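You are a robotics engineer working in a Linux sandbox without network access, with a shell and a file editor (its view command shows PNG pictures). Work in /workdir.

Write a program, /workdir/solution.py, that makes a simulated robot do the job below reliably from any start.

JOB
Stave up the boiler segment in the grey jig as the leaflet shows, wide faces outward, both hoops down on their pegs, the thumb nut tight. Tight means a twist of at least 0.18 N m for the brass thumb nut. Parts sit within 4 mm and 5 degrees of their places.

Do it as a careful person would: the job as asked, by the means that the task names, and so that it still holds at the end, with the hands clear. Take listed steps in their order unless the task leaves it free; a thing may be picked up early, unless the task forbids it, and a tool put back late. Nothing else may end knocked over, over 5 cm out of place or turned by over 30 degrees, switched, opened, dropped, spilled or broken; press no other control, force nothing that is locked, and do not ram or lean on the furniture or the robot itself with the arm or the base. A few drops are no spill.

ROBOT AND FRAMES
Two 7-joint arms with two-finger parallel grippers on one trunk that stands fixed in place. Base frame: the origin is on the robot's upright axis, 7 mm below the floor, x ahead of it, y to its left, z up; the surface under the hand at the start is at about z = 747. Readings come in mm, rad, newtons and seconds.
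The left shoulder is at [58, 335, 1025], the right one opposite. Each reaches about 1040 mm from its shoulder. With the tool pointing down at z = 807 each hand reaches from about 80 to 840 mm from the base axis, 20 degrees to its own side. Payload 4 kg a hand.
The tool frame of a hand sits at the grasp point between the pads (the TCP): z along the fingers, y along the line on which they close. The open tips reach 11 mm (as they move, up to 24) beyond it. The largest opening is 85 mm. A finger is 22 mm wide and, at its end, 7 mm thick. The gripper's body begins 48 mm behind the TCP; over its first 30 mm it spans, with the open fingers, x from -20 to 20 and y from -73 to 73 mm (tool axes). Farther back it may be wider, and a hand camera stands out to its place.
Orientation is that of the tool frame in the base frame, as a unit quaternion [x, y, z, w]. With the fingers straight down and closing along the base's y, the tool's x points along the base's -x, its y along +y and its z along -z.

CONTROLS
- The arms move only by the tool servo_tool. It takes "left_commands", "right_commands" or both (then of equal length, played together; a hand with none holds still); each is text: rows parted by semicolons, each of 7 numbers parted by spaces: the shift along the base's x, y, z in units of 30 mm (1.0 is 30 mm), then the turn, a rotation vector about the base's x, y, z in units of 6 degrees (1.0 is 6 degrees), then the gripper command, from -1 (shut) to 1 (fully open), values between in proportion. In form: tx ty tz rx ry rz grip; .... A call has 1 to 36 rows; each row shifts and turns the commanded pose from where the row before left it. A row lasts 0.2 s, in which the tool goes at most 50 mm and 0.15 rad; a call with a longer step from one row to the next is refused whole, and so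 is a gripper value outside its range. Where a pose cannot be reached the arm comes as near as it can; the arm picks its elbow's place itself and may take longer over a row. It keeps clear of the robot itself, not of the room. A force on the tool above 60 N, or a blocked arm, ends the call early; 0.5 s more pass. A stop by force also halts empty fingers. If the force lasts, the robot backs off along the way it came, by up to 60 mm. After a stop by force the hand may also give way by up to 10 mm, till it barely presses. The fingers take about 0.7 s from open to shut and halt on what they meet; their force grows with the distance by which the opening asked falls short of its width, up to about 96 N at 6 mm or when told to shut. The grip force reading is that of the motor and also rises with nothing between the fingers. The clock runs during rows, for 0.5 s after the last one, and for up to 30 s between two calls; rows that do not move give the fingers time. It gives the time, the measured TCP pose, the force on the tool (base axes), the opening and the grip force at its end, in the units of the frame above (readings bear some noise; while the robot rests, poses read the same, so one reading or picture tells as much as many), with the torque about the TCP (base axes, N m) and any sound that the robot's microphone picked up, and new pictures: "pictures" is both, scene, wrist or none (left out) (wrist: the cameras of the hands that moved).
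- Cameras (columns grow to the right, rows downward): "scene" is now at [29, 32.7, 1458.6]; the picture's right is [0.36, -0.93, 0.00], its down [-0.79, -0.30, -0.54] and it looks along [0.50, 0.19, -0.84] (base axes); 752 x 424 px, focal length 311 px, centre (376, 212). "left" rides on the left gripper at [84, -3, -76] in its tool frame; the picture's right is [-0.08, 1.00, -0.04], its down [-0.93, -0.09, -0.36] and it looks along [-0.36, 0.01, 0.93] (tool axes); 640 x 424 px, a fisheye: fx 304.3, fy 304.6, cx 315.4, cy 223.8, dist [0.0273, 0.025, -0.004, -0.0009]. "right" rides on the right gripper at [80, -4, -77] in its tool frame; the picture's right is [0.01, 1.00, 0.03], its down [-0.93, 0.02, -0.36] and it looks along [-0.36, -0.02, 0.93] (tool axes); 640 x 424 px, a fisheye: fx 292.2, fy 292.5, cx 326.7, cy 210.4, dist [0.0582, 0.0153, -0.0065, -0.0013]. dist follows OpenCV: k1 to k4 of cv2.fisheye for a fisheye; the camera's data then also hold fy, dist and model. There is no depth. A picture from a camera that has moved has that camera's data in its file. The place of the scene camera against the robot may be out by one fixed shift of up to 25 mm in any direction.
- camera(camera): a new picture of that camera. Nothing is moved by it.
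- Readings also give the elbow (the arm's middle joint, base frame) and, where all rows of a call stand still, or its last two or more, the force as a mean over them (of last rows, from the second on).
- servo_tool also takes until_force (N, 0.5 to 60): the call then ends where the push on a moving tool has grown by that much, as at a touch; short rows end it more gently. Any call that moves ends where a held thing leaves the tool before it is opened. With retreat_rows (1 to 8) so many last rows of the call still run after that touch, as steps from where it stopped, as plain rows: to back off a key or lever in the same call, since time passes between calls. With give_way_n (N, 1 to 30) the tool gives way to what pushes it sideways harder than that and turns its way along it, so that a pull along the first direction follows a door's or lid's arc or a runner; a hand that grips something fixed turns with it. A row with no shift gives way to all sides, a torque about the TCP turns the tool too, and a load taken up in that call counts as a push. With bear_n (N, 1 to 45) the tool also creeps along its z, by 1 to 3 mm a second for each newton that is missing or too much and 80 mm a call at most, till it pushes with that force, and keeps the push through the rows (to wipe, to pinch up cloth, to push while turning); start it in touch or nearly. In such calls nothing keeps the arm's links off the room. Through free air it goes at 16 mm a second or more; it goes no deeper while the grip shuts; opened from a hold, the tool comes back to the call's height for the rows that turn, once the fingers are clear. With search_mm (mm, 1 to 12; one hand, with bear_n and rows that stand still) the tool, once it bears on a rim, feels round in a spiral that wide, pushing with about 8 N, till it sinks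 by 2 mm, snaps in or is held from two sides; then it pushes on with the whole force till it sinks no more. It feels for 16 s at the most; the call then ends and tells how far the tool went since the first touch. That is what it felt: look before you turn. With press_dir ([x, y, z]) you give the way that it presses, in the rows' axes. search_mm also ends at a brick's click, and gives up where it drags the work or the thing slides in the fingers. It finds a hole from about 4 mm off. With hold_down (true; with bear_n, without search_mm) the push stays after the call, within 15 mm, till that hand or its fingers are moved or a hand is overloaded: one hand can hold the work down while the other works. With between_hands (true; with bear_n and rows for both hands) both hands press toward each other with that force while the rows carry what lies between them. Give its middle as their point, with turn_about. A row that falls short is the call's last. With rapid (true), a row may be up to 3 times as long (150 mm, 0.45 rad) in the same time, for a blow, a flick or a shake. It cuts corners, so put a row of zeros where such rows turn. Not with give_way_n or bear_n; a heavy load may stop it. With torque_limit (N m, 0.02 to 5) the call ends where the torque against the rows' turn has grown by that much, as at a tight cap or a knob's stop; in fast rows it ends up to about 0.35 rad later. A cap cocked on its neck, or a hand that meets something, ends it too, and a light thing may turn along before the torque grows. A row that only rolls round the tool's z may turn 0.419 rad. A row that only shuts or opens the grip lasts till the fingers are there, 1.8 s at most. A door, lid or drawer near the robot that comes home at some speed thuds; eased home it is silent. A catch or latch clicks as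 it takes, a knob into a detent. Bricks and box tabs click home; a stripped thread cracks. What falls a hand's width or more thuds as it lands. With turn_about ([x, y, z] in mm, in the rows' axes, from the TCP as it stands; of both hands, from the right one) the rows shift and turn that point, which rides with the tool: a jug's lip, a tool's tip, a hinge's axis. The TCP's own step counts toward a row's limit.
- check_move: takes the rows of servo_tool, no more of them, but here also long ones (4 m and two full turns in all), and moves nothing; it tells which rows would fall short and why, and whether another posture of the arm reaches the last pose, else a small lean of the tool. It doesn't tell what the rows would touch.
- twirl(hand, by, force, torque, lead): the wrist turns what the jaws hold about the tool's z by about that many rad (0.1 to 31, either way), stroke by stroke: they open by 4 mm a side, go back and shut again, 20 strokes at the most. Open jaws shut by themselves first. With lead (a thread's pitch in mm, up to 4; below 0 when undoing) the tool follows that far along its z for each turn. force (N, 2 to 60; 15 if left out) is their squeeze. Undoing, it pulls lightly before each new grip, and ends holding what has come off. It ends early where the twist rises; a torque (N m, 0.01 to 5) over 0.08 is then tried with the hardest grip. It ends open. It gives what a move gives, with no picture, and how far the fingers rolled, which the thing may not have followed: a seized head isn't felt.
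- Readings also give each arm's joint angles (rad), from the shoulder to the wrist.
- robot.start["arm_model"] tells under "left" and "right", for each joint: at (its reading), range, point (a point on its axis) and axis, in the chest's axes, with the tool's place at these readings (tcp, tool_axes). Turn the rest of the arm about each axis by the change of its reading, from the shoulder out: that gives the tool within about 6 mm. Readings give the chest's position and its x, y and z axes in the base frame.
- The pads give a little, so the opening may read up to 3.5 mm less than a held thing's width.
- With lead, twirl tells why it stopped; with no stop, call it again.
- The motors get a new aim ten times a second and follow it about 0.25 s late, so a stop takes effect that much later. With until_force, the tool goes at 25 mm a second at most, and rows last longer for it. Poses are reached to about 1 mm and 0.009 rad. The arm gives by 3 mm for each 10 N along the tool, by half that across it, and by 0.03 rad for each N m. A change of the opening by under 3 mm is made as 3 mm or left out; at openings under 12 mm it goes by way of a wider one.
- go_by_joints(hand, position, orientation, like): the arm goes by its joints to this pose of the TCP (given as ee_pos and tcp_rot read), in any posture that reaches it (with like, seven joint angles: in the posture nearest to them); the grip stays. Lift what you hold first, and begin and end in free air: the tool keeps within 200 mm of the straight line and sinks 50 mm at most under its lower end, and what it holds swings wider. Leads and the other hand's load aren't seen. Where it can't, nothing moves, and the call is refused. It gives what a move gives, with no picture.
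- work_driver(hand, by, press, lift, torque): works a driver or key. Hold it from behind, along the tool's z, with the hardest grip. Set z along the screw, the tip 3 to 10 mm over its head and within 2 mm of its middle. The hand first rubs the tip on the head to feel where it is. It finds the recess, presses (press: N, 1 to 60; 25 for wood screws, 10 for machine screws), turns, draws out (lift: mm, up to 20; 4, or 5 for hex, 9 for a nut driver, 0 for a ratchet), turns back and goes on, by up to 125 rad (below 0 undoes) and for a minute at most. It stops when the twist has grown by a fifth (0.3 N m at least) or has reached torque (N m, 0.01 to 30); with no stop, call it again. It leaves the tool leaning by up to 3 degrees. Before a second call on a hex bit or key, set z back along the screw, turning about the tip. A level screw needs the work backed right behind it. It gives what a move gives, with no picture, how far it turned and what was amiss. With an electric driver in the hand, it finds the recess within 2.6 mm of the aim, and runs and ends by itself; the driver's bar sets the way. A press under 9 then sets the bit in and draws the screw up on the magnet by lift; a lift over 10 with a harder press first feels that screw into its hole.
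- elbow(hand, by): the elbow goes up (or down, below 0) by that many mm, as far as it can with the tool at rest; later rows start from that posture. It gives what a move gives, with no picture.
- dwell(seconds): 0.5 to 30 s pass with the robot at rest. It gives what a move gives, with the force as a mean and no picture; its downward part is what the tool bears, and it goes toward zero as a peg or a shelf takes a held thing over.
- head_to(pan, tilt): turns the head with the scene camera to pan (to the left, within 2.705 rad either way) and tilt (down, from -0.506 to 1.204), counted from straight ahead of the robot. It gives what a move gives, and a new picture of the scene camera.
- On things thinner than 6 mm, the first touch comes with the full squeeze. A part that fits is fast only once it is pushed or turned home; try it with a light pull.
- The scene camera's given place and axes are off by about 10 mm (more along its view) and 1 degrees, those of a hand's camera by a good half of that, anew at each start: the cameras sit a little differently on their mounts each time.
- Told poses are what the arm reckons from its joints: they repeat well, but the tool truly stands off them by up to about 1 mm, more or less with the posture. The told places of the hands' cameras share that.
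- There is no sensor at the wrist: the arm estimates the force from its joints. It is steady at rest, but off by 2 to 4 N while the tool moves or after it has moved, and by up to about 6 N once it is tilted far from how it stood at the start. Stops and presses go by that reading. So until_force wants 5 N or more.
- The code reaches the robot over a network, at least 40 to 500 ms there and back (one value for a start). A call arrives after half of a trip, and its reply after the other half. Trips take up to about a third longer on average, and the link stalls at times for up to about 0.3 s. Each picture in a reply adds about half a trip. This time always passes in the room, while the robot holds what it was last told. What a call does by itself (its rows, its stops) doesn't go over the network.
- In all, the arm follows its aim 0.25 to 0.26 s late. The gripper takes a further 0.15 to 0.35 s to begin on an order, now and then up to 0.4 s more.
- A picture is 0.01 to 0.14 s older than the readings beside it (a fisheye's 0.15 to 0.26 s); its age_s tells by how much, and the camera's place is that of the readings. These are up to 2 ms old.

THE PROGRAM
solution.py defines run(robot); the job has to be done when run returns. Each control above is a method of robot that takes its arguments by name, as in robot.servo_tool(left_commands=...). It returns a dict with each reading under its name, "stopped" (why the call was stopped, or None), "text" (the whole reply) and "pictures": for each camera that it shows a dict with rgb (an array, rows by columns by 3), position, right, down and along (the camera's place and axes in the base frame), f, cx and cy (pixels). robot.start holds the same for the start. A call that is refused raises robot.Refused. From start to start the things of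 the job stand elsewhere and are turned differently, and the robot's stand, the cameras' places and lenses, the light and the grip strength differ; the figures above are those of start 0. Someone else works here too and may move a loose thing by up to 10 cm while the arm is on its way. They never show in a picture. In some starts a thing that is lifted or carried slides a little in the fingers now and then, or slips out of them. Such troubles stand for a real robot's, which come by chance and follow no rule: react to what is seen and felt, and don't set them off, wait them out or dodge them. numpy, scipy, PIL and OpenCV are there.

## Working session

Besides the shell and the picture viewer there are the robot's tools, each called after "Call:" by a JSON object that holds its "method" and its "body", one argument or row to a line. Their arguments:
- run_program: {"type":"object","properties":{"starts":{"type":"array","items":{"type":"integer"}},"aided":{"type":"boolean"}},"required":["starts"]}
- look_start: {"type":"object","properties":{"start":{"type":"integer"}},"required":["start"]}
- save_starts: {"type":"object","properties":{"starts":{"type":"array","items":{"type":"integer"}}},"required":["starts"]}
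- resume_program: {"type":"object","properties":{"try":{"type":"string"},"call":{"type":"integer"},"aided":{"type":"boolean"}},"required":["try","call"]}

Start 0 reads:
time_s: 0.0
left_ee_pos: [488.2, 238.2, 1072.1]
left_tcp_rot: [0.0, 1.0, 0.0, 0.0]
left_contact_force: [0.0, 0.0, 0.0]
left_moment: [0.0, 0.0, 0.0]
left_gripper_width: 85.0
left_finger_force: 0.0
left_joint angles: [-0.44, 0.497, -1.072, 1.382, 0.433, 1.511, 2.538]
left_elbow: [232.9, 420.8, 1397.0]
right_ee_pos: [438.1, -139.3, 1124.0]
right_tcp_rot: [0.0, 1.0, 0.001, 0.0]
right_contact_force: [0.0, 0.0, 0.0]
right_moment: [0.0, 0.0, 0.0]
right_gripper_width: 85.0
right_finger_force: 0.1
right_joint angles: [0.134, 0.297, -0.475, 1.29, 0.134, 1.585, 2.552]
right_elbow: [180.0, -320.0, 1427.9]
chest position: [-0.2, -0.1, 1024.7]
chest axes: [[1.0, 0.0003, 0.0], [-0.0003, 1.0, 0.0], [0.0, 0.0, 1.0]]
head pan, tilt: [0.367, 1.004]
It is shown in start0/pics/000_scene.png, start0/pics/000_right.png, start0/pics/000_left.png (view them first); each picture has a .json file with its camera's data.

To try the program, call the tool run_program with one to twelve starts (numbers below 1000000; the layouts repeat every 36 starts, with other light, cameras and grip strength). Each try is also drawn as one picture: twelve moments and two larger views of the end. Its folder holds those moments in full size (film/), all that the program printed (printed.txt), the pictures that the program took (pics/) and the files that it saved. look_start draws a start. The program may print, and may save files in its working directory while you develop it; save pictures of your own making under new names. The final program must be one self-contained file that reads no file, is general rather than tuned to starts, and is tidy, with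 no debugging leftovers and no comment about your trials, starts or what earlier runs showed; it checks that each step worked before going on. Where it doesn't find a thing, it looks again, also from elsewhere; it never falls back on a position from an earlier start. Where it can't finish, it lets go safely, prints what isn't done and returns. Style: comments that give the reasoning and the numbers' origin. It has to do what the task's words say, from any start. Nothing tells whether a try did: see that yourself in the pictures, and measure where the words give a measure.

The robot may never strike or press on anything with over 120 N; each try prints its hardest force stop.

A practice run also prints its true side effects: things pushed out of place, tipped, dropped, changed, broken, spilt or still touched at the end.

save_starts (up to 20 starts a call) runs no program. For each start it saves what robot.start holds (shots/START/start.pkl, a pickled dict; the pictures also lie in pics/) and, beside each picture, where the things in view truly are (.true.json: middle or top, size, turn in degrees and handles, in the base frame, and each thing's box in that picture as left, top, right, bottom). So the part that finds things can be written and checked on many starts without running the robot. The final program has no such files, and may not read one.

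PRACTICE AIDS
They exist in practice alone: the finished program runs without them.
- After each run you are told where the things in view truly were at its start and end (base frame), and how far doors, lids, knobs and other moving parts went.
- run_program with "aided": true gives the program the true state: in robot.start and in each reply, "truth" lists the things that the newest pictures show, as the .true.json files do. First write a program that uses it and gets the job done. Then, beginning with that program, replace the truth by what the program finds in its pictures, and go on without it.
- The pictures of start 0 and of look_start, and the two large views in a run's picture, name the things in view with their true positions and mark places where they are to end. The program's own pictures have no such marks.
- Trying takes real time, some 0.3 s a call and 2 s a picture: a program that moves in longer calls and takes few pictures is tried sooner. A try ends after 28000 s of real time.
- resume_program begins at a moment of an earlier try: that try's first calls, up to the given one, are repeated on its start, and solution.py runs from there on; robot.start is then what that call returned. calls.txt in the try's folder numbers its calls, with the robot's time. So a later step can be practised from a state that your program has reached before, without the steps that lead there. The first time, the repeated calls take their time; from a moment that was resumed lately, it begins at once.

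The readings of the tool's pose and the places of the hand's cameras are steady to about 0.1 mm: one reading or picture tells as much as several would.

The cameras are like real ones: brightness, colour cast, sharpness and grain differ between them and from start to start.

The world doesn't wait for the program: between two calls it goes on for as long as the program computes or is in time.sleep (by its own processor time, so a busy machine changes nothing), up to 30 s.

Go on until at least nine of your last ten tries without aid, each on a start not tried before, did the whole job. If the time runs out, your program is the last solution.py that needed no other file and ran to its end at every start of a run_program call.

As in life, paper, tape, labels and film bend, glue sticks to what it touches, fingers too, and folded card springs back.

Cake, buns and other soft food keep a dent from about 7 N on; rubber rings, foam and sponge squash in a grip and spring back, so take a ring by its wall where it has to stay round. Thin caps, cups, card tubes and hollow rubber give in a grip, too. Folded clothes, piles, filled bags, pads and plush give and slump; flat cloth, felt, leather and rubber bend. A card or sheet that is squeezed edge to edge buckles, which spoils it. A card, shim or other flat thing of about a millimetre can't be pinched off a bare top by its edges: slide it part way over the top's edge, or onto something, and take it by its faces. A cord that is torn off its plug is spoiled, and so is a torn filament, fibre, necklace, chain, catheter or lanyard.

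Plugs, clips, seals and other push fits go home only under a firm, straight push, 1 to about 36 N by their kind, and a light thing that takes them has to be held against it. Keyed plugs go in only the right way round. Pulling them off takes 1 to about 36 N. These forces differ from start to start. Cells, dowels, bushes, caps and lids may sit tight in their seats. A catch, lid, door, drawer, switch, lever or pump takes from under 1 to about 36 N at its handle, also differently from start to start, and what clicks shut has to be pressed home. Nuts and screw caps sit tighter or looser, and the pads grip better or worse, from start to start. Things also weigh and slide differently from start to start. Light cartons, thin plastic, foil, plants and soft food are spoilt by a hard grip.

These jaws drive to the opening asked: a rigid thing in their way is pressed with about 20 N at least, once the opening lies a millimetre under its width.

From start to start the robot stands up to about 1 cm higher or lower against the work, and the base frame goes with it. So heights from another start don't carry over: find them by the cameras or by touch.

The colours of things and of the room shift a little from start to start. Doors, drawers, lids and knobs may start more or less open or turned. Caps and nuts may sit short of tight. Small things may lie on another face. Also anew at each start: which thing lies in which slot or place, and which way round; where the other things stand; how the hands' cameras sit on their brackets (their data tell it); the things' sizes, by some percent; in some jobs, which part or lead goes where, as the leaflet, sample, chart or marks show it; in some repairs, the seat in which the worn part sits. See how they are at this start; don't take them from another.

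```bash
cd /workdir; ls -laR . | head -50; cat start0/pics/*.json; nproc; python3 -V; pip list 2>/dev/null
```

```text
.:
total 16
drwxr-xr-x  4 agent agent 4096 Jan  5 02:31 .
drwxr-xr-x 22 root  root  4096 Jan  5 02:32 ..
drwxr-xr-x  2 agent agent 4096 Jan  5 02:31 pics
drwxr-xr-x  3 agent agent 4096 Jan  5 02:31 start0

./pics:
total 8
drwxr-xr-x 2 agent agent 4096 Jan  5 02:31 .
drwxr-xr-x 4 agent agent 4096 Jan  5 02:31 ..

./start0:
total 12
drwxr-xr-x 3 agent agent 4096 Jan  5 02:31 .
drwxr-xr-x 4 agent agent 4096 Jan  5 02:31 ..
drwxr-xr-x 2 agent agent 4096 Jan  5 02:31 pics

./start0/pics:
total 1348
drwxr-xr-x 2 agent agent   4096 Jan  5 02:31 .
drwxr-xr-x 3 agent agent   4096 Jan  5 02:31 ..
-rw-r--r-- 1 agent agent    269 Jan  1  1970 000_left.json
-rw-r--r-- 1 agent agent 430932 Jan  1  1970 000_left.png
-rw-r--r-- 1 agent agent    274 Jan  1  1970 000_right.json
-rw-r--r-- 1 agent agent 384127 Jan  1  1970 000_right.png
-rw-r--r-- 1 agent agent    192 Jan  1  1970 000_scene.json
-rw-r--r-- 1 agent agent 540555 Jan  1  1970 000_scene.png
{"position": [404.9, 234.5, 1148.1], "right": [0.0828, 0.9956, 0.0427], "down": [0.9289, -0.0927, 0.3585], "along": [0.3609, 0.01, -0.9325], "f": 304.3, "cx": 315.4, "cy": 223.8, "fy": 304.6, "dist": [0.0273, 0.025, -0.004, -0.0009], "model": "fisheye", "age_s": 0.194}{"position": [358.0, -142.2, 1201.1], "right": [-0.0147, 0.9995, -0.0286], "down": [0.9309, 0.024, 0.3645], "along": [0.365, -0.0213, -0.9308], "f": 292.2, "cx": 326.7, "cy": 210.4, "fy": 292.5, "dist": [0.0582, 0.0153, -0.0065, -0.0013], "model": "fisheye", "age_s": 0.216}{"position": [29.0, 32.7, 1458.6], "right": [0.3592, -0.9333, 0.0], "down": [-0.7867, -0.3028, -0.538], "along": [0.5021, 0.1932, -0.843], "f": 310.6, "cx": 376.0, "cy": 212.0, "age_s": 0.044}2
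Python 3.13.15
```

View /workdir/start0/pics/000_scene.png

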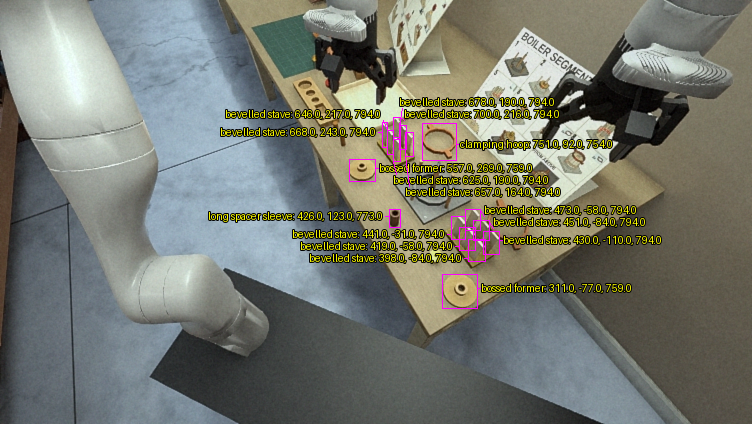

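View /workdir/start0/pics/000_right.png

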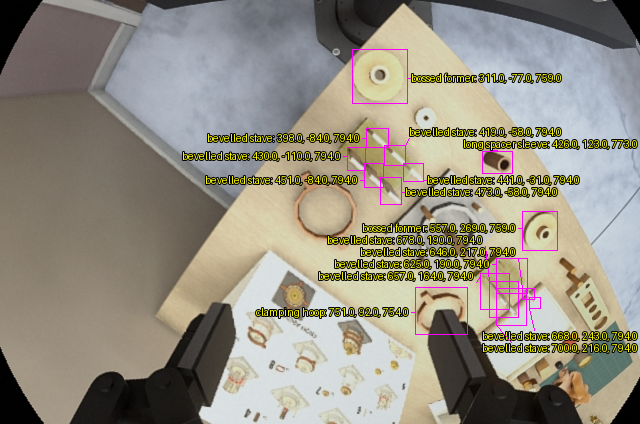

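View /workdir/start0/pics/000_left.png

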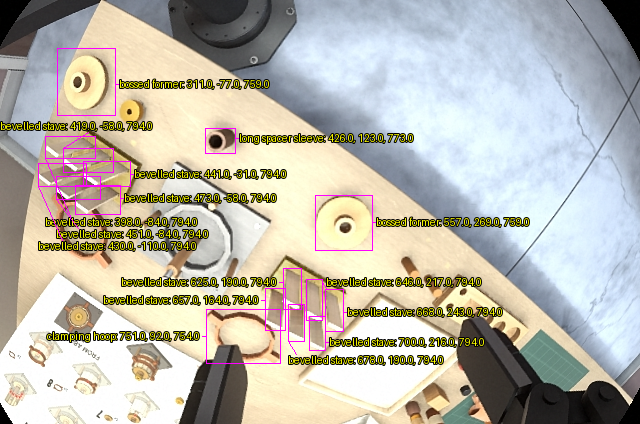

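Call:
{"method": "save_starts", "body": {
  "starts": [0,1,2,3,4,5,6,7,8,9,10,11,12,13,14,15,16,17,18,19]
}}

```text
shots/0: start.pkl, pics/000_scene.true.json, pics/000_right.true.json, pics/000_left.true.json
shots/1: start.pkl, pics/000_scene.true.json, pics/000_right.true.json, pics/000_left.true.json
shots/2: start.pkl, pics/000_scene.true.json, pics/000_right.true.json, pics/000_left.true.json
shots/3: start.pkl, pics/000_scene.true.json, pics/000_right.true.json, pics/000_left.true.json
shots/4: start.pkl, pics/000_scene.true.json, pics/000_right.true.json, pics/000_left.true.json
shots/5: start.pkl, pics/000_scene.true.json, pics/000_right.true.json, pics/000_left.true.json
shots/6: start.pkl, pics/000_scene.true.json, pics/000_right.true.json, pics/000_left.true.json
shots/7: start.pkl, pics/000_scene.true.json, pics/000_right.true.json, pics/000_left.true.json
shots/8: start.pkl, pics/000_scene.true.json, pics/000_right.true.json, pics/000_left.true.json
shots/9: start.pkl, pics/000_scene.true.json, pics/000_right.true.json, pics/000_left.true.json
shots/10: start.pkl, pics/000_scene.true.json, pics/000_right.true.json, pics/000_left.true.json
shots/11: start.pkl, pics/000_scene.true.json, pics/000_right.true.json, pics/000_left.true.json
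shots/12: start.pkl, pics/000_scene.true.json, pics/000_right.true.json, pics/000_left.true.json
shots/13: start.pkl, pics/000_scene.true.json, pics/000_right.true.json, pics/000_left.true.json
shots/14: start.pkl, pics/000_scene.true.json, pics/000_right.true.json, pics/000_left.true.json
shots/15: start.pkl, pics/000_scene.true.json, pics/000_right.true.json, pics/000_left.true.json
shots/16: start.pkl, pics/000_scene.true.json, pics/000_right.true.json, pics/000_left.true.json
shots/17: start.pkl, pics/000_scene.true.json, pics/000_right.true.json, pics/000_left.true.json
shots/18: start.pkl, pics/000_scene.true.json, pics/000_right.true.json, pics/000_left.true.json
shots/19: start.pkl, pics/000_scene.true.json, pics/000_right.true.json, pics/000_left.true.json
```

```bash
cd /workdir; ls -R shots/0 pics | head -30; for f in shots/0/pics/*.true.json; do echo $f; cat $f; echo; done; python3 -c "
import numpy, scipy, cv2, PIL; print(numpy.__version__, scipy.__version__, cv2.__version__, PIL.__version__)"; python3 -c "import matplotlib"; python3 -c "import torch"; python3 -c "import sklearn"; free -g; which gcc g++
```

```text
pics:

shots/0:
pics
start.pkl

shots/0/pics:
000_left.json
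000_left.png
000_left.true.json
000_right.json
000_right.png
000_right.true.json
000_scene.json
000_scene.png
000_scene.true.json
shots/0/pics/000_left.true.json
{"time_s": 0.0, "things": [{"name": "bossed former", "centre": [557.0, 269.0, 759.0], "size": [77.0, 77.0, 25.0], "yaw": -69.0, "tilt": 0, "foot_top_z": [747.0, 772.0], "box": [315, 195, 372, 250]}, {"name": "bossed former", "centre": [311.0, -77.0, 759.0], "size": [77.0, 77.0, 25.0], "yaw": 123.0, "tilt": 0, "foot_top_z": [747.0, 772.0], "box": [57, 48, 115, 115]}, {"name": "long spacer sleeve", "centre": [426.0, 123.0, 773.0], "size": [25.0, 25.0, 51.0], "yaw": 45.0, "tilt": 0, "foot_top_z": [747.0, 798.0], "box": [205, 128, 235, 153]}, {"name": "bevelled stave", "centre": [668.0, 243.0, 794.0], "size": [23.0, 5.0, 87.0], "yaw": -130.0, "tilt": 0, "foot_top_z": [751.0, 838.0], "box": [325, 289, 343, 331]}, {"name": "bevelled stave", "centre": [646.0, 217.0, 794.0], "size": [23.0, 5.0, 87.0], "yaw": -130.0, "tilt": 0, "foot_top_z": [751.0, 838.0], "box": [306, 279, 322, 320]}, {"name": "bevelled stave", "centre": [625.0, 190.0, 794.0], "size": [23.0, 5.0, 87.0], "yaw": -130.0, "tilt": 0, "foot_top_z": [751.0, 838.0], "box": [283, 268, 301, 309]}, {"name": "bevelled stave", "centre": [700.0, 216.0, 794.0], "size": [23.0, 5.0, 87.0], "yaw": -130.0, "tilt": 0, "foot_top_z": [751.0, 838.0], "box": [309, 316, 325, 350]}, {"name": "bevelled stave", "centre": [678.0, 190.0, 794.0], "size": [23.0, 5.0, 87.0], "yaw": -130.0, "tilt": 0, "foot_top_z": [751.0, 838.0], "box": [288, 304, 304, 341]}, {"name": "bevelled stave", "centre": [657.0, 164.0, 794.0], "size": [23.0, 5.0, 87.0], "yaw": -130.0, "tilt": 0, "foot_top_z": [751.0, 838.0], "box": [265, 288, 285, 330]}, {"name": "bevelled stave", "centre": [441.0, -31.0, 794.0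], "size": [23.0, 5.0, 87.0], "yaw": -130.0, "tilt": 0, "foot_top_z": [751.0, 838.0], "box": [83, 161, 130, 186]}, {"name": "bevelled stave", "centre": [419.0, -58.0, 794.0], "size": [23.0, 5.0, 87.0], "yaw": -130.0, "tilt": 0, "foot_top_z": [751.0, 838.0], "box": [63, 148, 113, 172]}, {"name": "bevelled stave", "centre": [398.0, -84.0, 794.0], "size": [23.0, 5.0, 87.0], "yaw": -130.0, "tilt": 0, "foot_top_z": [751.0, 838.0], "box": [45, 136, 95, 158]}, {"name": "bevelled stave", "centre": [473.0, -58.0, 794.0], "size": [23.0, 5.0, 87.0], "yaw": -130.0, "tilt": 0, "foot_top_z": [751.0, 838.0], "box": [75, 185, 120, 214]}, {"name": "bevelled stave", "centre": [451.0, -84.0, 794.0], "size": [23.0, 5.0, 87.0], "yaw": -130.0, "tilt": 0, "foot_top_z": [751.0, 838.0], "box": [56, 176, 100, 199]}, {"name": "bevelled stave", "centre": [430.0, -110.0, 794.0], "size": [23.0, 5.0, 87.0], "yaw": -130.0, "tilt": 0, "foot_top_z": [751.0, 838.0], "box": [38, 163, 86, 186]}, {"name": "clamping hoop", "centre": [751.0, 92.0, 754.0], "size": [148.0, 101.0, 13.0], "yaw": -139.0, "tilt": 0, "foot_top_z": [747.0, 760.0], "box": [206, 309, 280, 363]}]}
shots/0/pics/000_right.true.json
{"time_s": 0.0, "things": [{"name": "bossed former", "centre": [557.0, 269.0, 759.0], "size": [77.0, 77.0, 25.0], "yaw": -69.0, "tilt": 0, "foot_top_z": [747.0, 772.0], "box": [522, 211, 557, 250]}, {"name": "bossed former", "centre": [311.0, -77.0, 759.0], "size": [77.0, 77.0, 25.0], "yaw": 123.0, "tilt": 0, "foot_top_z": [747.0, 772.0], "box": [352, 49, 407, 103]}, {"name": "long spacer sleeve", "centre": [426.0, 123.0, 773.0], "size": [25.0, 25.0, 51.0], "yaw": 45.0, "tilt": 0, "foot_top_z": [747.0, 798.0], "box": [482, 151, 512, 173]}, {"name": "bevelled stave", "centre": [668.0, 243.0, 794.0], "size": [23.0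, 5.0, 87.0], "yaw": -130.0, "tilt": 0, "foot_top_z": [751.0, 838.0], "box": [529, 297, 540, 308]}, {"name": "bevelled stave", "centre": [646.0, 217.0, 794.0], "size": [23.0, 5.0, 87.0], "yaw": -130.0, "tilt": 0, "foot_top_z": [751.0, 838.0], "box": [522, 288, 534, 299]}, {"name": "bevelled stave", "centre": [625.0, 190.0, 794.0], "size": [23.0, 5.0, 87.0], "yaw": -130.0, "tilt": 0, "foot_top_z": [751.0, 838.0], "box": [496, 258, 527, 293]}, {"name": "bevelled stave", "centre": [700.0, 216.0, 794.0], "size": [23.0, 5.0, 87.0], "yaw": -130.0, "tilt": 0, "foot_top_z": [751.0, 838.0], "box": [496, 288, 526, 325]}, {"name": "bevelled stave", "centre": [678.0, 190.0, 794.0], "size": [23.0, 5.0, 87.0], "yaw": -130.0, "tilt": 0, "foot_top_z": [751.0, 838.0], "box": [489, 281, 518, 317]}, {"name": "bevelled stave", "centre": [657.0, 164.0, 794.0], "size": [23.0, 5.0, 87.0], "yaw": -130.0, "tilt": 0, "foot_top_z": [751.0, 838.0], "box": [480, 273, 509, 309]}, {"name": "bevelled stave", "centre": [441.0, -31.0, 794.0], "size": [23.0, 5.0, 87.0], "yaw": -130.0, "tilt": 0, "foot_top_z": [751.0, 838.0], "box": [403, 163, 423, 181]}, {"name": "bevelled stave", "centre": [419.0, -58.0, 794.0], "size": [23.0, 5.0, 87.0], "yaw": -130.0, "tilt": 0, "foot_top_z": [751.0, 838.0], "box": [384, 145, 405, 165]}, {"name": "bevelled stave", "centre": [398.0, -84.0, 794.0], "size": [23.0, 5.0, 87.0], "yaw": -130.0, "tilt": 0, "foot_top_z": [751.0, 838.0], "box": [366, 128, 388, 147]}, {"name": "bevelled stave", "centre": [473.0, -58.0, 794.0], "size": [23.0, 5.0, 87.0], "yaw": -130.0, "tilt": 0, "foot_top_z": [751.0, 838.0], "box": [380, 177, 401, 204]}, {"name": "bevelled stave", "centre": [451.0, -84.0, 794.0], "size": [23.0, 5.0, 87.0], "yaw": -130.0, "tilt": 0, "foot_top_z": [751.0, 838.0], "box":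 [364, 163, 383, 187]}, {"name": "bevelled stave", "centre": [430.0, -110.0, 794.0], "size": [23.0, 5.0, 87.0], "yaw": -130.0, "tilt": 0, "foot_top_z": [751.0, 838.0], "box": [347, 147, 365, 170]}, {"name": "clamping hoop", "centre": [751.0, 92.0, 754.0], "size": [148.0, 101.0, 13.0], "yaw": -139.0, "tilt": 0, "foot_top_z": [747.0, 760.0], "box": [415, 287, 467, 334]}]}
shots/0/pics/000_scene.true.json
{"time_s": 0.0, "things": [{"name": "bossed former", "centre": [557.0, 269.0, 759.0], "size": [77.0, 77.0, 25.0], "yaw": -69.0, "tilt": 0, "foot_top_z": [747.0, 772.0], "box": [349, 159, 375, 181]}, {"name": "bossed former", "centre": [311.0, -77.0, 759.0], "size": [77.0, 77.0, 25.0], "yaw": 123.0, "tilt": 0, "foot_top_z": [747.0, 772.0], "box": [442, 274, 477, 308]}, {"name": "long spacer sleeve", "centre": [426.0, 123.0, 773.0], "size": [25.0, 25.0, 51.0], "yaw": 45.0, "tilt": 0, "foot_top_z": [747.0, 798.0], "box": [389, 209, 400, 227]}, {"name": "bevelled stave", "centre": [668.0, 243.0, 794.0], "size": [23.0, 5.0, 87.0], "yaw": -130.0, "tilt": 0, "foot_top_z": [751.0, 838.0], "box": [382, 122, 387, 147]}, {"name": "bevelled stave", "centre": [646.0, 217.0, 794.0], "size": [23.0, 5.0, 87.0], "yaw": -130.0, "tilt": 0, "foot_top_z": [751.0, 838.0], "box": [387, 130, 393, 154]}, {"name": "bevelled stave", "centre": [625.0, 190.0, 794.0], "size": [23.0, 5.0, 87.0], "yaw": -130.0, "tilt": 0, "foot_top_z": [751.0, 838.0], "box": [393, 137, 400, 161]}, {"name": "bevelled stave", "centre": [700.0, 216.0, 794.0], "size": [23.0, 5.0, 87.0], "yaw": -130.0, "tilt": 0, "foot_top_z": [751.0, 838.0], "box": [393, 117, 400, 139]}, {"name": "bevelled stave", "centre": [678.0, 190.0, 794.0], "size": [23.0, 5.0, 87.0], "yaw": -130.0, "tilt": 0, "foot_top_z": [751.0, 838.0], "box": [399,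 125, 406, 149]}, {"name": "bevelled stave", "centre": [657.0, 164.0, 794.0], "size": [23.0, 5.0, 87.0], "yaw": -130.0, "tilt": 0, "foot_top_z": [751.0, 838.0], "box": [405, 132, 413, 156]}, {"name": "bevelled stave", "centre": [441.0, -31.0, 794.0], "size": [23.0, 5.0, 87.0], "yaw": -130.0, "tilt": 0, "foot_top_z": [751.0, 838.0], "box": [451, 216, 465, 239]}, {"name": "bevelled stave", "centre": [419.0, -58.0, 794.0], "size": [23.0, 5.0, 87.0], "yaw": -130.0, "tilt": 0, "foot_top_z": [751.0, 838.0], "box": [459, 227, 475, 250]}, {"name": "bevelled stave", "centre": [398.0, -84.0, 794.0], "size": [23.0, 5.0, 87.0], "yaw": -130.0, "tilt": 0, "foot_top_z": [751.0, 838.0], "box": [468, 239, 485, 261]}, {"name": "bevelled stave", "centre": [473.0, -58.0, 794.0], "size": [23.0, 5.0, 87.0], "yaw": -130.0, "tilt": 0, "foot_top_z": [751.0, 838.0], "box": [465, 209, 480, 230]}, {"name": "bevelled stave", "centre": [451.0, -84.0, 794.0], "size": [23.0, 5.0, 87.0], "yaw": -130.0, "tilt": 0, "foot_top_z": [751.0, 838.0], "box": [473, 220, 489, 240]}, {"name": "bevelled stave", "centre": [430.0, -110.0, 794.0], "size": [23.0, 5.0, 87.0], "yaw": -130.0, "tilt": 0, "foot_top_z": [751.0, 838.0], "box": [483, 231, 499, 254]}, {"name": "clamping hoop", "centre": [751.0, 92.0, 754.0], "size": [148.0, 101.0, 13.0], "yaw": -139.0, "tilt": 0, "foot_top_z": [747.0, 760.0], "box": [422, 123, 456, 160]}]}
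2.3.5 1.16.1 4.12.0 12.3.0
               total        used        free      shared  buff/cache   available
Mem:               3           0           3           0           0           3
Swap:              0           0           0Traceback (most recent call last):
  File "<string>", line 1, in <module>
    import matplotlib
ModuleNotFoundError: No module named 'matplotlib'
Traceback (most recent call last):
  File "<string>", line 1, in <module>
    import torch
ModuleNotFoundError: No module named 'torch'
Traceback (most recent call last):
  File "<string>", line 1, in <module>
    import sklearn
ModuleNotFoundError: No module named 'sklearn'
which: no gcc in (/usr/local/sbin:/usr/local/bin:/usr/sbin:/usr/bin:/sbin:/bin)
which: no g++ in (/usr/local/sbin:/usr/local/bin:/usr/sbin:/usr/bin:/sbin:/bin)
```

Call:
{"method": "save_starts", "body": {
  "starts": [20,21,22,23,24,25,26,27,28,29,30,31,32,33,34,35]
}}

```text
shots/20: start.pkl, pics/000_scene.true.json, pics/000_right.true.json, pics/000_left.true.json
shots/21: start.pkl, pics/000_scene.true.json, pics/000_right.true.json, pics/000_left.true.json
shots/22: start.pkl, pics/000_scene.true.json, pics/000_right.true.json, pics/000_left.true.json
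shots/23: start.pkl, pics/000_scene.true.json, pics/000_right.true.json, pics/000_left.true.json
shots/24: start.pkl, pics/000_scene.true.json, pics/000_right.true.json, pics/000_left.true.json
shots/25: start.pkl, pics/000_scene.true.json, pics/000_right.true.json, pics/000_left.true.json
shots/26: start.pkl, pics/000_scene.true.json, pics/000_right.true.json, pics/000_left.true.json
shots/27: start.pkl, pics/000_scene.true.json, pics/000_right.true.json, pics/000_left.true.json
shots/28: start.pkl, pics/000_scene.true.json, pics/000_right.true.json, pics/000_left.true.json
shots/29: start.pkl, pics/000_scene.true.json, pics/000_right.true.json, pics/000_left.true.json
shots/30: start.pkl, pics/000_scene.true.json, pics/000_right.true.json, pics/000_left.true.json
shots/31: start.pkl, pics/000_scene.true.json, pics/000_right.true.json, pics/000_left.true.json
shots/32: start.pkl, pics/000_scene.true.json, pics/000_right.true.json, pics/000_left.true.json
shots/33: start.pkl, pics/000_scene.true.json, pics/000_right.true.json, pics/000_left.true.json
shots/34: start.pkl, pics/000_scene.true.json, pics/000_right.true.json, pics/000_left.true.json
shots/35: start.pkl, pics/000_scene.true.json, pics/000_right.true.json, pics/000_left.true.json
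```

```bash
cd /workdir; mkdir -p dev; python3 - <<'E'
import pickle, json, glob
d=pickle.load(open('shots/0/start.pkl','rb'))
for k,v in d.items():
    if k=='pictures':
        for c,p in v.items(): print(c,{a:(b if a!='rgb' else b.shape) for a,b in p.items()})
    else: print(k,repr(v))
for s in range(20):
    th={}
    for f in glob.glob(f'shots/{s}/pics/*.true.json'):
        for t in json.load(open(f))['things']:
            th[(t['name'],tuple(t['centre']))]=t
    print('---',s)
    st=[t for t in th.values() if 'stave' in t['name']]
    print(len(st),st[0]['size'],[t['yaw'] for t in st],st[0]['foot_top_z'])
    for t in th.values():
        if 'stave' not in t['name']: print({k:v for k,v in t.items() if k!='box'}.values())
E
```

```text
stopped None
text 'time_s: 0.0\nleft_ee_pos: [488.2, 238.2, 1072.1]\nleft_tcp_rot: [0.0, 1.0, 0.0, 0.0]\nleft_contact_force: [0.0, 0.0, 0.0]\nleft_moment: [0.0, 0.0, 0.0]\nleft_gripper_width: 85.0\nleft_finger_force: 0.0\nleft_joint angles: [-0.44, 0.497, -1.072, 1.382, 0.433, 1.511, 2.538]\nleft_elbow: [232.9, 420.8, 1397.0]\nright_ee_pos: [438.1, -139.3, 1124.0]\nright_tcp_rot: [0.0, 1.0, 0.001, 0.0]\nright_contact_force: [0.0, 0.0, 0.0]\nright_moment: [0.0, 0.0, 0.0]\nright_gripper_width: 85.0\nright_finger_force: 0.1\nright_joint angles: [0.134, 0.297, -0.475, 1.29, 0.134, 1.585, 2.552]\nright_elbow: [180.0, -320.0, 1427.9]\nchest position: [-0.2, -0.1, 1024.7]\nchest axes: [[1.0, 0.0003, 0.0], [-0.0003, 1.0, 0.0], [0.0, 0.0, 1.0]]\nhead pan, tilt: [0.367, 1.004]'
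time_s 0.0
left_ee_pos [488.2, 238.2, 1072.1]
left_tcp_rot [0.0, 1.0, 0.0, 0.0]
left_contact_force [0.0, 0.0, 0.0]
left_moment [0.0, 0.0, 0.0]
left_gripper_width 85.0
left_finger_force 0.0
left_joint angles [-0.44, 0.497, -1.072, 1.382, 0.433, 1.511, 2.538]
left_elbow [232.9, 420.8, 1397.0]
right_ee_pos [438.1, -139.3, 1124.0]
right_tcp_rot [0.0, 1.0, 0.001, 0.0]
right_contact_force [0.0, 0.0, 0.0]
right_moment [0.0, 0.0, 0.0]
right_gripper_width 85.0
right_finger_force 0.1
right_joint angles [0.134, 0.297, -0.475, 1.29, 0.134, 1.585, 2.552]
right_elbow [180.0, -320.0, 1427.9]
chest position [-0.2, -0.1, 1024.7]
chest axes [[1.0, 0.0003, 0.0], [-0.0003, 1.0, 0.0], [0.0, 0.0, 1.0]]
head pan, tilt [0.367, 1.004]
scene {'position': array([  29. ,   32.7, 1458.6]), 'right': array([ 0.3592, -0.9333,  0.    ]), 'down': array([-0.7867, -0.3028, -0.538 ]), 'along': array([ 0.5021,  0.1932, -0.843 ]), 'f': 310.6, 'cx': 376.0, 'cy': 212.0, 'age_s': 0.044, 'rgb': (424, 752, 3)}
right {'position': array([ 358. , -142.2, 1201.1]), 'right': array([-0.0147,  0.9995, -0.0286]), 'down': array([0.9309, 0.024 , 0.3645]), 'along': array([ 0.365 , -0.0213, -0.9308]), 'f': 292.2, 'cx': 326.7, 'cy': 210.4, 'fy': 292.5, 'dist': array([ 0.0582,  0.0153, -0.0065, -0.0013]), 'model': 'fisheye', 'age_s': 0.216, 'rgb': (424, 640, 3)}
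left {'position': array([ 404.9,  234.5, 1148.1]), 'right': array([0.0828, 0.9956, 0.0427]), 'down': array([ 0.9289, -0.0927,  0.3585]), 'along': array([ 0.3609,  0.01  , -0.9325]), 'f': 304.3, 'cx': 315.4, 'cy': 223.8, 'fy': 304.6, 'dist': array([ 0.0273,  0.025 , -0.004 , -0.0009]), 'model': 'fisheye', 'age_s': 0.194, 'rgb': (424, 640, 3)}
arm_model {'left': {'at': [-0.44017, 0.49707, -1.0725, 1.38178, 0.43302, 1.51215, 2.53753], 'range': [[-3.05433, 3.05433], [-2.19911, 2.19911], [-3.05433, 3.05433], [0.03491, 2.53073], [-3.05433, 3.05433], [-2.04204, 2.04204], [-3.05433, 3.05433]], 'point': [[60.0, 330.0, -128.4], [57.7, 334.9, 0.0], [145.8, 383.4, 184.9], [233.4, 421.3, 372.5], [401.5, 298.3, 362.9], [488.5, 238.2, 356.7], [488.4, 238.1, 189.3]], 'axis': [[0.0, 0.0, -1.0], [-0.4261, 0.9047, 0.0], [0.4315, 0.2032, 0.879], [0.4948, 0.7613, -0.4189], [0.8219, -0.5665, -0.0587], [0.5675, 0.8234, 0.0001], [-0.0001, 0.0001, -1.0]], 'slides': [False, False, False, False, False, False, False], 'tcp': [488.4, 238.1, 47.2], 'tool_axes': [[-1.0, -0.0005, 0.0001], [-0.0005, 1.0, 0.0001], [-0.0001, 0.0001, -1.0]]}, 'right': {'at': [0.13491, 0.29758, -0.47421, 1.28893, 0.13404, 1.58493, 2.55167], 'range': [[-3.05433, 3.05433], [-2.19911, 2.19911], [-3.05433, 3.05433], [0.03491, 2.53073], [-3.05433, 3.05433], [-2.04204, 2.04204], [-3.05433, 3.05433]], 'point': [[60.0, -330.0, -128.4], [60.7, -335.3, 0.0], [122.7, -333.3, 201.1], [180.3, -319.8, 403.1], [350.0, -198.8, 407.2], [438.0, -139.8, 408.8], [438.0, -139.5, 241.4]], 'axis': [[0.0, 0.0, 1.0], [-0.1345, 0.9909, 0.0], [-0.2905, -0.0394, -0.9561], [-0.5523, 0.8228, 0.1339], [-0.8313, -0.5556, -0.0154], [-0.5556, 0.8314, 0.0003], [-0.0008, -0.0009, 1.0]], 'slides': [False, False, False, False, False, False, False], 'tcp': [438.1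, -139.3, 99.3], 'tool_axes': [[-1.0, 0.0009, -0.0008], [0.0009, 1.0, 0.0009], [0.0008, 0.0009, -1.0]]}}
--- 0
12 [23.0, 5.0, 87.0] [-130.0, -130.0, -130.0, -130.0, -130.0, -130.0, -130.0, -130.0, -130.0, -130.0, -130.0, -130.0] [751.0, 838.0]
dict_values(['bossed former', [557.0, 269.0, 759.0], [77.0, 77.0, 25.0], -69.0, 0, [747.0, 772.0]])
dict_values(['bossed former', [311.0, -77.0, 759.0], [77.0, 77.0, 25.0], 123.0, 0, [747.0, 772.0]])
dict_values(['long spacer sleeve', [426.0, 123.0, 773.0], [25.0, 25.0, 51.0], 45.0, 0, [747.0, 798.0]])
dict_values(['clamping hoop', [751.0, 92.0, 754.0], [148.0, 101.0, 13.0], -139.0, 0, [747.0, 760.0]])
--- 1
12 [23.0, 5.0, 87.0] [-130.0, -130.0, -130.0, -130.0, -130.0, -130.0, -130.0, -130.0, -130.0, -130.0, -130.0, -130.0] [751.0, 839.0]
dict_values(['bossed former', [615.0, 297.0, 760.0], [77.0, 77.0, 25.0], 9.0, 0, [748.0, 772.0]])
dict_values(['bossed former', [383.0, 17.0, 760.0], [77.0, 77.0, 25.0], -125.0, 0, [748.0, 772.0]])
dict_values(['long spacer sleeve', [500.0, 190.0, 773.0], [25.0, 25.0, 51.0], 23.0, 0, [748.0, 799.0]])
dict_values(['clamping hoop', [750.0, 110.0, 754.0], [148.0, 101.0, 13.0], 76.0, 0, [748.0, 761.0]])
--- 2
12 [24.0, 5.0, 90.0] [-142.0, -142.0, -142.0, -142.0, -142.0, -142.0, -142.0, -142.0, -142.0, -142.0, -142.0, -142.0] [736.0, 827.0]
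dict_values(['bossed former', [674.0, 245.0, 745.0], [80.0, 80.0, 26.0], 102.0, 0, [732.0, 758.0]])
dict_values(['bossed former', [336.0, -66.0, 745.0], [80.0, 80.0, 26.0], 107.0, 0, [732.0, 758.0]])
dict_values(['long spacer sleeve', [650.0, -114.0, 759.0], [26.0, 26.0, 53.0], -124.0, 0, [732.0, 785.0]])
dict_values(['clamping hoop', [799.0, 22.0, 739.0], [153.0, 105.0, 14.0], 130.0, 0, [732.0, 746.0]])
--- 3
12 [23.0, 5.0, 87.0] [-94.0, -94.0, -94.0, -94.0, -94.0, -94.0, -94.0, -94.0, -94.0, -94.0, -94.0, -94.0] [745.0, 832.0]
dict_values(['bossed former', [362.0, 188.0, 754.0], [77.0, 77.0, 25.0], -53.0, 0, [741.0, 766.0]])
dict_values(['bossed former', [347.0, -143.0, 754.0], [77.0, 77.0, 25.0], 135.0, 0, [741.0, 766.0]])
dict_values(['long spacer sleeve', [391.0, 11.0, 767.0], [25.0, 25.0, 51.0], -138.0, 0, [741.0, 793.0]])
dict_values(['clamping hoop', [603.0, 179.0, 748.0], [147.0, 101.0, 13.0], -86.0, 0, [742.0, 755.0]])
--- 4
12 [23.0, 5.0, 89.0] [-140.0, -140.0, -140.0, -140.0, -140.0, -140.0, -140.0, -140.0, -140.0, -140.0, -140.0, -140.0] [734.0, 823.0]
dict_values(['bossed former', [627.0, 58.0, 743.0], [78.0, 78.0, 25.0], -31.0, 0, [730.0, 755.0]])
dict_values(['bossed former', [346.0, -152.0, 743.0], [78.0, 78.0, 25.0], -116.0, 0, [730.0, 755.0]])
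dict_values(['long spacer sleeve', [372.0, -69.0, 756.0], [25.0, 25.0, 52.0], -65.0, 0, [730.0, 782.0]])
dict_values(['clamping hoop', [789.0, -161.0, 737.0], [151.0, 103.0, 14.0], -132.0, 0, [730.0, 744.0]])
--- 5
12 [24.0, 5.0, 92.0] [-139.0, -139.0, -139.0, -139.0, -139.0, -139.0, -139.0, -139.0, -139.0, -139.0, -139.0, -139.0] [737.0, 829.0]
dict_values(['bossed former', [541.0, 229.0, 746.0], [81.0, 81.0, 26.0], 99.0, 0, [734.0, 759.0]])
dict_values(['bossed former', [443.0, 144.0, 746.0], [81.0, 81.0, 26.0], -6.0, 0, [734.0, 759.0]])
dict_values(['long spacer sleeve', [667.0, 295.0, 760.0], [26.0, 26.0, 54.0], 12.0, 0, [733.0, 787.0]])
dict_values(['clamping hoop', [775.0, 56.0, 740.0], [155.0, 107.0, 14.0], -137.0, 0, [734.0, 747.0]])
--- 6
12 [24.0, 5.0, 92.0] [-134.0, -134.0, -134.0, -134.0, -134.0, -134.0, -134.0, -134.0, -134.0, -134.0, -134.0, -134.0] [748.0, 840.0]
dict_values(['bossed former', [562.0, 157.0, 757.0], [81.0, 81.0, 26.0], 10.0, 0, [744.0, 770.0]])
dict_values(['bossed former', [314.0, -104.0, 757.0], [81.0, 81.0, 26.0], -26.0, 0, [744.0, 770.0]])
dict_values(['long spacer sleeve', [412.0, 37.0, 771.0], [26.0, 26.0, 54.0], -66.0, 0, [744.0, 798.0]])
dict_values(['clamping hoop', [753.0, -3.0, 751.0], [156.0, 107.0, 14.0], -104.0, 0, [744.0, 758.0]])
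--- 7
12 [24.0, 5.0, 90.0] [-128.0, -128.0, -128.0, -128.0, -128.0, -128.0, -128.0, -128.0, -128.0, -128.0, -128.0, -128.0] [747.0, 837.0]
dict_values(['bossed former', [575.0, 235.0, 755.0], [80.0, 80.0, 25.0], 130.0, 0, [743.0, 768.0]])
dict_values(['bossed former', [370.0, -36.0, 755.0], [80.0, 80.0, 25.0], 113.0, 0, [743.0, 768.0]])
dict_values(['long spacer sleeve', [701.0, -103.0, 769.0], [25.0, 25.0, 53.0], -112.0, 0, [743.0, 796.0]])
dict_values(['clamping hoop', [834.0, 132.0, 750.0], [153.0, 105.0, 14.0], -108.0, 0, [743.0, 756.0]])
--- 8
12 [22.0, 5.0, 86.0] [-133.0, -133.0, -133.0, -133.0, -133.0, -133.0, -133.0, -133.0, -133.0, -133.0, -133.0, -133.0] [735.0, 821.0]
dict_values(['bossed former', [658.0, 326.0, 743.0], [76.0, 76.0, 24.0], 153.0, 0, [731.0, 755.0]])
dict_values(['bossed former', [409.0, 111.0, 743.0], [76.0, 76.0, 24.0], 9.0, 0, [731.0, 755.0]])
dict_values(['long spacer sleeve', [566.0, 289.0, 756.0], [24.0, 24.0, 50.0], 57.0, 0, [731.0, 781.0]])
dict_values(['clamping hoop', [814.0, 142.0, 738.0], [145.0, 100.0, 13.0], -106.0, 0, [731.0, 744.0]])
--- 9
12 [23.0, 5.0, 88.0] [-141.0, -141.0, -141.0, -141.0, -141.0, -141.0, -141.0, -141.0, -141.0, -141.0, -141.0, -141.0] [741.0, 829.0]
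dict_values(['bossed former', [658.0, 217.0, 749.0], [78.0, 78.0, 25.0], 144.0, 0, [737.0, 762.0]])
dict_values(['bossed former', [353.0, -59.0, 749.0], [78.0, 78.0, 25.0], -36.0, 0, [737.0, 762.0]])
dict_values(['long spacer sleeve', [712.0, 256.0, 763.0], [25.0, 25.0, 52.0], 100.0, 0, [737.0, 789.0]])
dict_values(['clamping hoop', [771.0, -18.0, 744.0], [149.0, 102.0, 13.0], 60.0, 0, [737.0, 750.0]])
--- 10
12 [23.0, 5.0, 89.0] [-135.0, -135.0, -135.0, -135.0, -135.0, -135.0, -135.0, -135.0, -135.0, -135.0, -135.0, -135.0] [734.0, 823.0]
dict_values(['bossed former', [642.0, 302.0, 743.0], [78.0, 78.0, 25.0], 55.0, 0, [730.0, 755.0]])
dict_values(['bossed former', [389.0, -12.0, 743.0], [78.0, 78.0, 25.0], 48.0, 0, [730.0, 755.0]])
dict_values(['long spacer sleeve', [577.0, 169.0, 756.0], [25.0, 25.0, 52.0], 175.0, 0, [730.0, 782.0]])
dict_values(['clamping hoop', [783.0, 95.0, 737.0], [150.0, 103.0, 13.0], -119.0, 0, [730.0, 744.0]])
--- 11
12 [23.0, 5.0, 87.0] [-133.0, -133.0, -133.0, -133.0, -133.0, -133.0, -133.0, -133.0, -133.0, -133.0, -133.0, -133.0] [748.0, 835.0]
dict_values(['bossed former', [616.0, 261.0, 756.0], [77.0, 77.0, 25.0], -81.0, 0, [744.0, 769.0]])
dict_values(['bossed former', [328.0, -12.0, 756.0], [77.0, 77.0, 25.0], 155.0, 0, [744.0, 769.0]])
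dict_values(['long spacer sleeve', [357.0, -83.0, 770.0], [25.0, 25.0, 51.0], 155.0, 0, [744.0, 795.0]])
dict_values(['clamping hoop', [788.0, 119.0, 751.0], [147.0, 101.0, 13.0], -151.0, 0, [744.0, 757.0]])
--- 12
12 [24.0, 5.0, 91.0] [-136.0, -136.0, -136.0, -136.0, -136.0, -136.0, -136.0, -136.0, -136.0, -136.0, -136.0, -136.0] [748.0, 839.0]
dict_values(['bossed former', [636.0, 205.0, 757.0], [80.0, 80.0, 26.0], -105.0, 0, [744.0, 770.0]])
dict_values(['bossed former', [357.0, -69.0, 757.0], [80.0, 80.0, 26.0], -163.0, 0, [744.0, 770.0]])
dict_values(['long spacer sleeve', [584.0, 151.0, 771.0], [26.0, 26.0, 53.0], -2.0, 0, [744.0, 798.0]])
dict_values(['clamping hoop', [815.0, 65.0, 751.0], [154.0, 106.0, 14.0], -142.0, 0, [744.0, 758.0]])
--- 13
12 [22.0, 5.0, 86.0] [-136.0, -136.0, -136.0, -136.0, -136.0, -136.0, -136.0, -136.0, -136.0, -136.0, -136.0, -136.0] [746.0, 832.0]
dict_values(['bossed former', [658.0, 191.0, 755.0], [76.0, 76.0, 24.0], -145.0, 0, [743.0, 767.0]])
dict_values(['bossed former', [394.0, -25.0, 755.0], [76.0, 76.0, 24.0], 172.0, 0, [743.0, 767.0]])
dict_values(['long spacer sleeve', [709.0, -156.0, 768.0], [24.0, 24.0, 50.0], 143.0, 0, [743.0, 793.0]])
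dict_values(['clamping hoop', [791.0, -23.0, 749.0], [146.0, 100.0, 13.0], -128.0, 0, [743.0, 756.0]])
--- 14
12 [23.0, 5.0, 86.0] [-136.0, -136.0, -136.0, -136.0, -136.0, -136.0, -136.0, -136.0, -136.0, -136.0, -136.0, -136.0] [734.0, 820.0]
dict_values(['bossed former', [514.0, 75.0, 742.0], [76.0, 76.0, 24.0], -46.0, 0, [730.0, 754.0]])
dict_values(['bossed former', [396.0, -75.0, 742.0], [76.0, 76.0, 24.0], -20.0, 0, [730.0, 754.0]])
dict_values(['long spacer sleeve', [449.0, 12.0, 755.0], [24.0, 24.0, 51.0], -135.0, 0, [730.0, 781.0]])
dict_values(['clamping hoop', [800.0, 22.0, 737.0], [146.0, 100.0, 13.0], -141.0, 0, [730.0, 743.0]])
--- 15
12 [23.0, 5.0, 87.0] [-139.0, -139.0, -139.0, -139.0, -139.0, -139.0, -139.0, -139.0, -139.0, -139.0, -139.0, -139.0] [739.0, 826.0]
dict_values(['bossed former', [591.0, 166.0, 747.0], [77.0, 77.0, 25.0], 13.0, 0, [735.0, 760.0]])
dict_values(['bossed former', [364.0, -31.0, 747.0], [77.0, 77.0, 25.0], -167.0, 0, [735.0, 760.0]])
dict_values(['long spacer sleeve', [507.0, 94.0, 761.0], [25.0, 25.0, 51.0], 39.0, 0, [735.0, 786.0]])
dict_values(['clamping hoop', [795.0, 16.0, 742.0], [147.0, 101.0, 13.0], -119.0, 0, [735.0, 748.0]])
--- 16
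12 [24.0, 5.0, 91.0] [-136.0, -136.0, -136.0, -136.0, -136.0, -136.0, -136.0, -136.0, -136.0, -136.0, -136.0, -136.0] [749.0, 840.0]
dict_values(['bossed former', [519.0, 83.0, 758.0], [80.0, 80.0, 26.0], 46.0, 0, [745.0, 771.0]])
dict_values(['bossed former', [305.0, -116.0, 758.0], [80.0, 80.0, 26.0], -8.0, 0, [745.0, 771.0]])
dict_values(['long spacer sleeve', [386.0, -103.0, 772.0], [26.0, 26.0, 53.0], -128.0, 0, [745.0, 798.0]])
dict_values(['clamping hoop', [675.0, -204.0, 752.0], [154.0, 105.0, 14.0], 32.0, 0, [745.0, 759.0]])
--- 17
12 [22.0, 5.0, 86.0] [-133.0, -133.0, -133.0, -133.0, -133.0, -133.0, -133.0, -133.0, -133.0, -133.0, -133.0, -133.0] [754.0, 839.0]
dict_values(['bossed former', [535.0, 275.0, 762.0], [76.0, 76.0, 24.0], -37.0, 0, [750.0, 774.0]])
dict_values(['bossed former', [336.0, 28.0, 762.0], [76.0, 76.0, 24.0], -155.0, 0, [750.0, 774.0]])
dict_values(['long spacer sleeve', [685.0, -41.0, 775.0], [24.0, 24.0, 50.0], -30.0, 0, [750.0, 800.0]])
dict_values(['clamping hoop', [779.0, 130.0, 756.0], [146.0, 100.0, 13.0], -132.0, 0, [750.0, 763.0]])
--- 18
12 [24.0, 5.0, 92.0] [-142.0, -142.0, -142.0, -142.0, -142.0, -142.0, -142.0, -142.0, -142.0, -142.0, -142.0, -142.0] [744.0, 836.0]
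dict_values(['bossed former', [577.0, 37.0, 753.0], [81.0, 81.0, 26.0], -152.0, 0, [740.0, 766.0]])
dict_values(['bossed former', [363.0, -166.0, 753.0], [81.0, 81.0, 26.0], 136.0, 0, [740.0, 766.0]])
dict_values(['long spacer sleeve', [614.0, -74.0, 767.0], [26.0, 26.0, 54.0], -78.0, 0, [740.0, 794.0]])
dict_values(['clamping hoop', [766.0, -119.0, 747.0], [156.0, 107.0, 14.0], -152.0, 0, [740.0, 754.0]])
--- 19
12 [24.0, 5.0, 92.0] [-131.0, -131.0, -131.0, -131.0, -131.0, -131.0, -131.0, -131.0, -131.0, -131.0, -131.0, -131.0] [742.0, 834.0]
dict_values(['bossed former', [588.0, 168.0, 751.0], [81.0, 81.0, 26.0], 166.0, 0, [738.0, 764.0]])
dict_values(['bossed former', [399.0, -49.0, 751.0], [81.0, 81.0, 26.0], -126.0, 0, [738.0, 764.0]])
dict_values(['long spacer sleeve', [472.0, 128.0, 765.0], [26.0, 26.0, 54.0], 108.0, 0, [738.0, 792.0]])
dict_values(['clamping hoop', [749.0, 19.0, 745.0], [156.0, 107.0, 14.0], -133.0, 0, [738.0, 752.0]])
```

```bash
cd /workdir; cat > dev/mont.py <<'E'
import sys, cv2, numpy as np
def mont(files, out, cols=2, scale=1.0, crop=None, label=True):
    ims=[]
    for f in files:
        im=cv2.imread(f) if isinstance(f,str) else f
        if crop: im=im[crop[1]:crop[3],crop[0]:crop[2]]
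        im=cv2.resize(im,None,fx=scale,fy=scale,interpolation=cv2.INTER_CUBIC if scale>1 else cv2.INTER_AREA)
        if label and isinstance(f,str): cv2.putText(im,'/'.join(f.split('/')[-3:]),(3,12),0,0.4,(0,0,255),1)
        ims.append(im)
    h=max(i.shape[0] for i in ims); w=max(i.shape[1] for i in ims)
    rows=(len(ims)+cols-1)//cols
    M=np.zeros((rows*h,cols*w,3),np.uint8)
    for k,i in enumerate(ims):
        M[(k//cols)*h:(k//cols)*h+i.shape[0],(k%cols)*w:(k%cols)*w+i.shape[1]]=i
    cv2.imwrite(out,M)
if __name__=='__main__':
    a=sys.argv
    crop=None
    if a[4].count(',')==3: crop=list(map(int,a[4].split(','))); fs=a[5:]
    else: fs=a[4:]
    mont(fs,a[1],int(a[2]),float(a[3]),crop)
E
python3 dev/mont.py /tmp/a.png 2 1.5 shots/0/pics/000_left.png shots/0/pics/000_right.png shots/3/pics/000_left.png shots/3/pics/000_right.png
python3 dev/mont.py /tmp/b.png 3 0.85 shots/{0,1,2,3,4,5,6,7,8,9,10,11}/pics/000_scene.png
```

```text
(no output)
```

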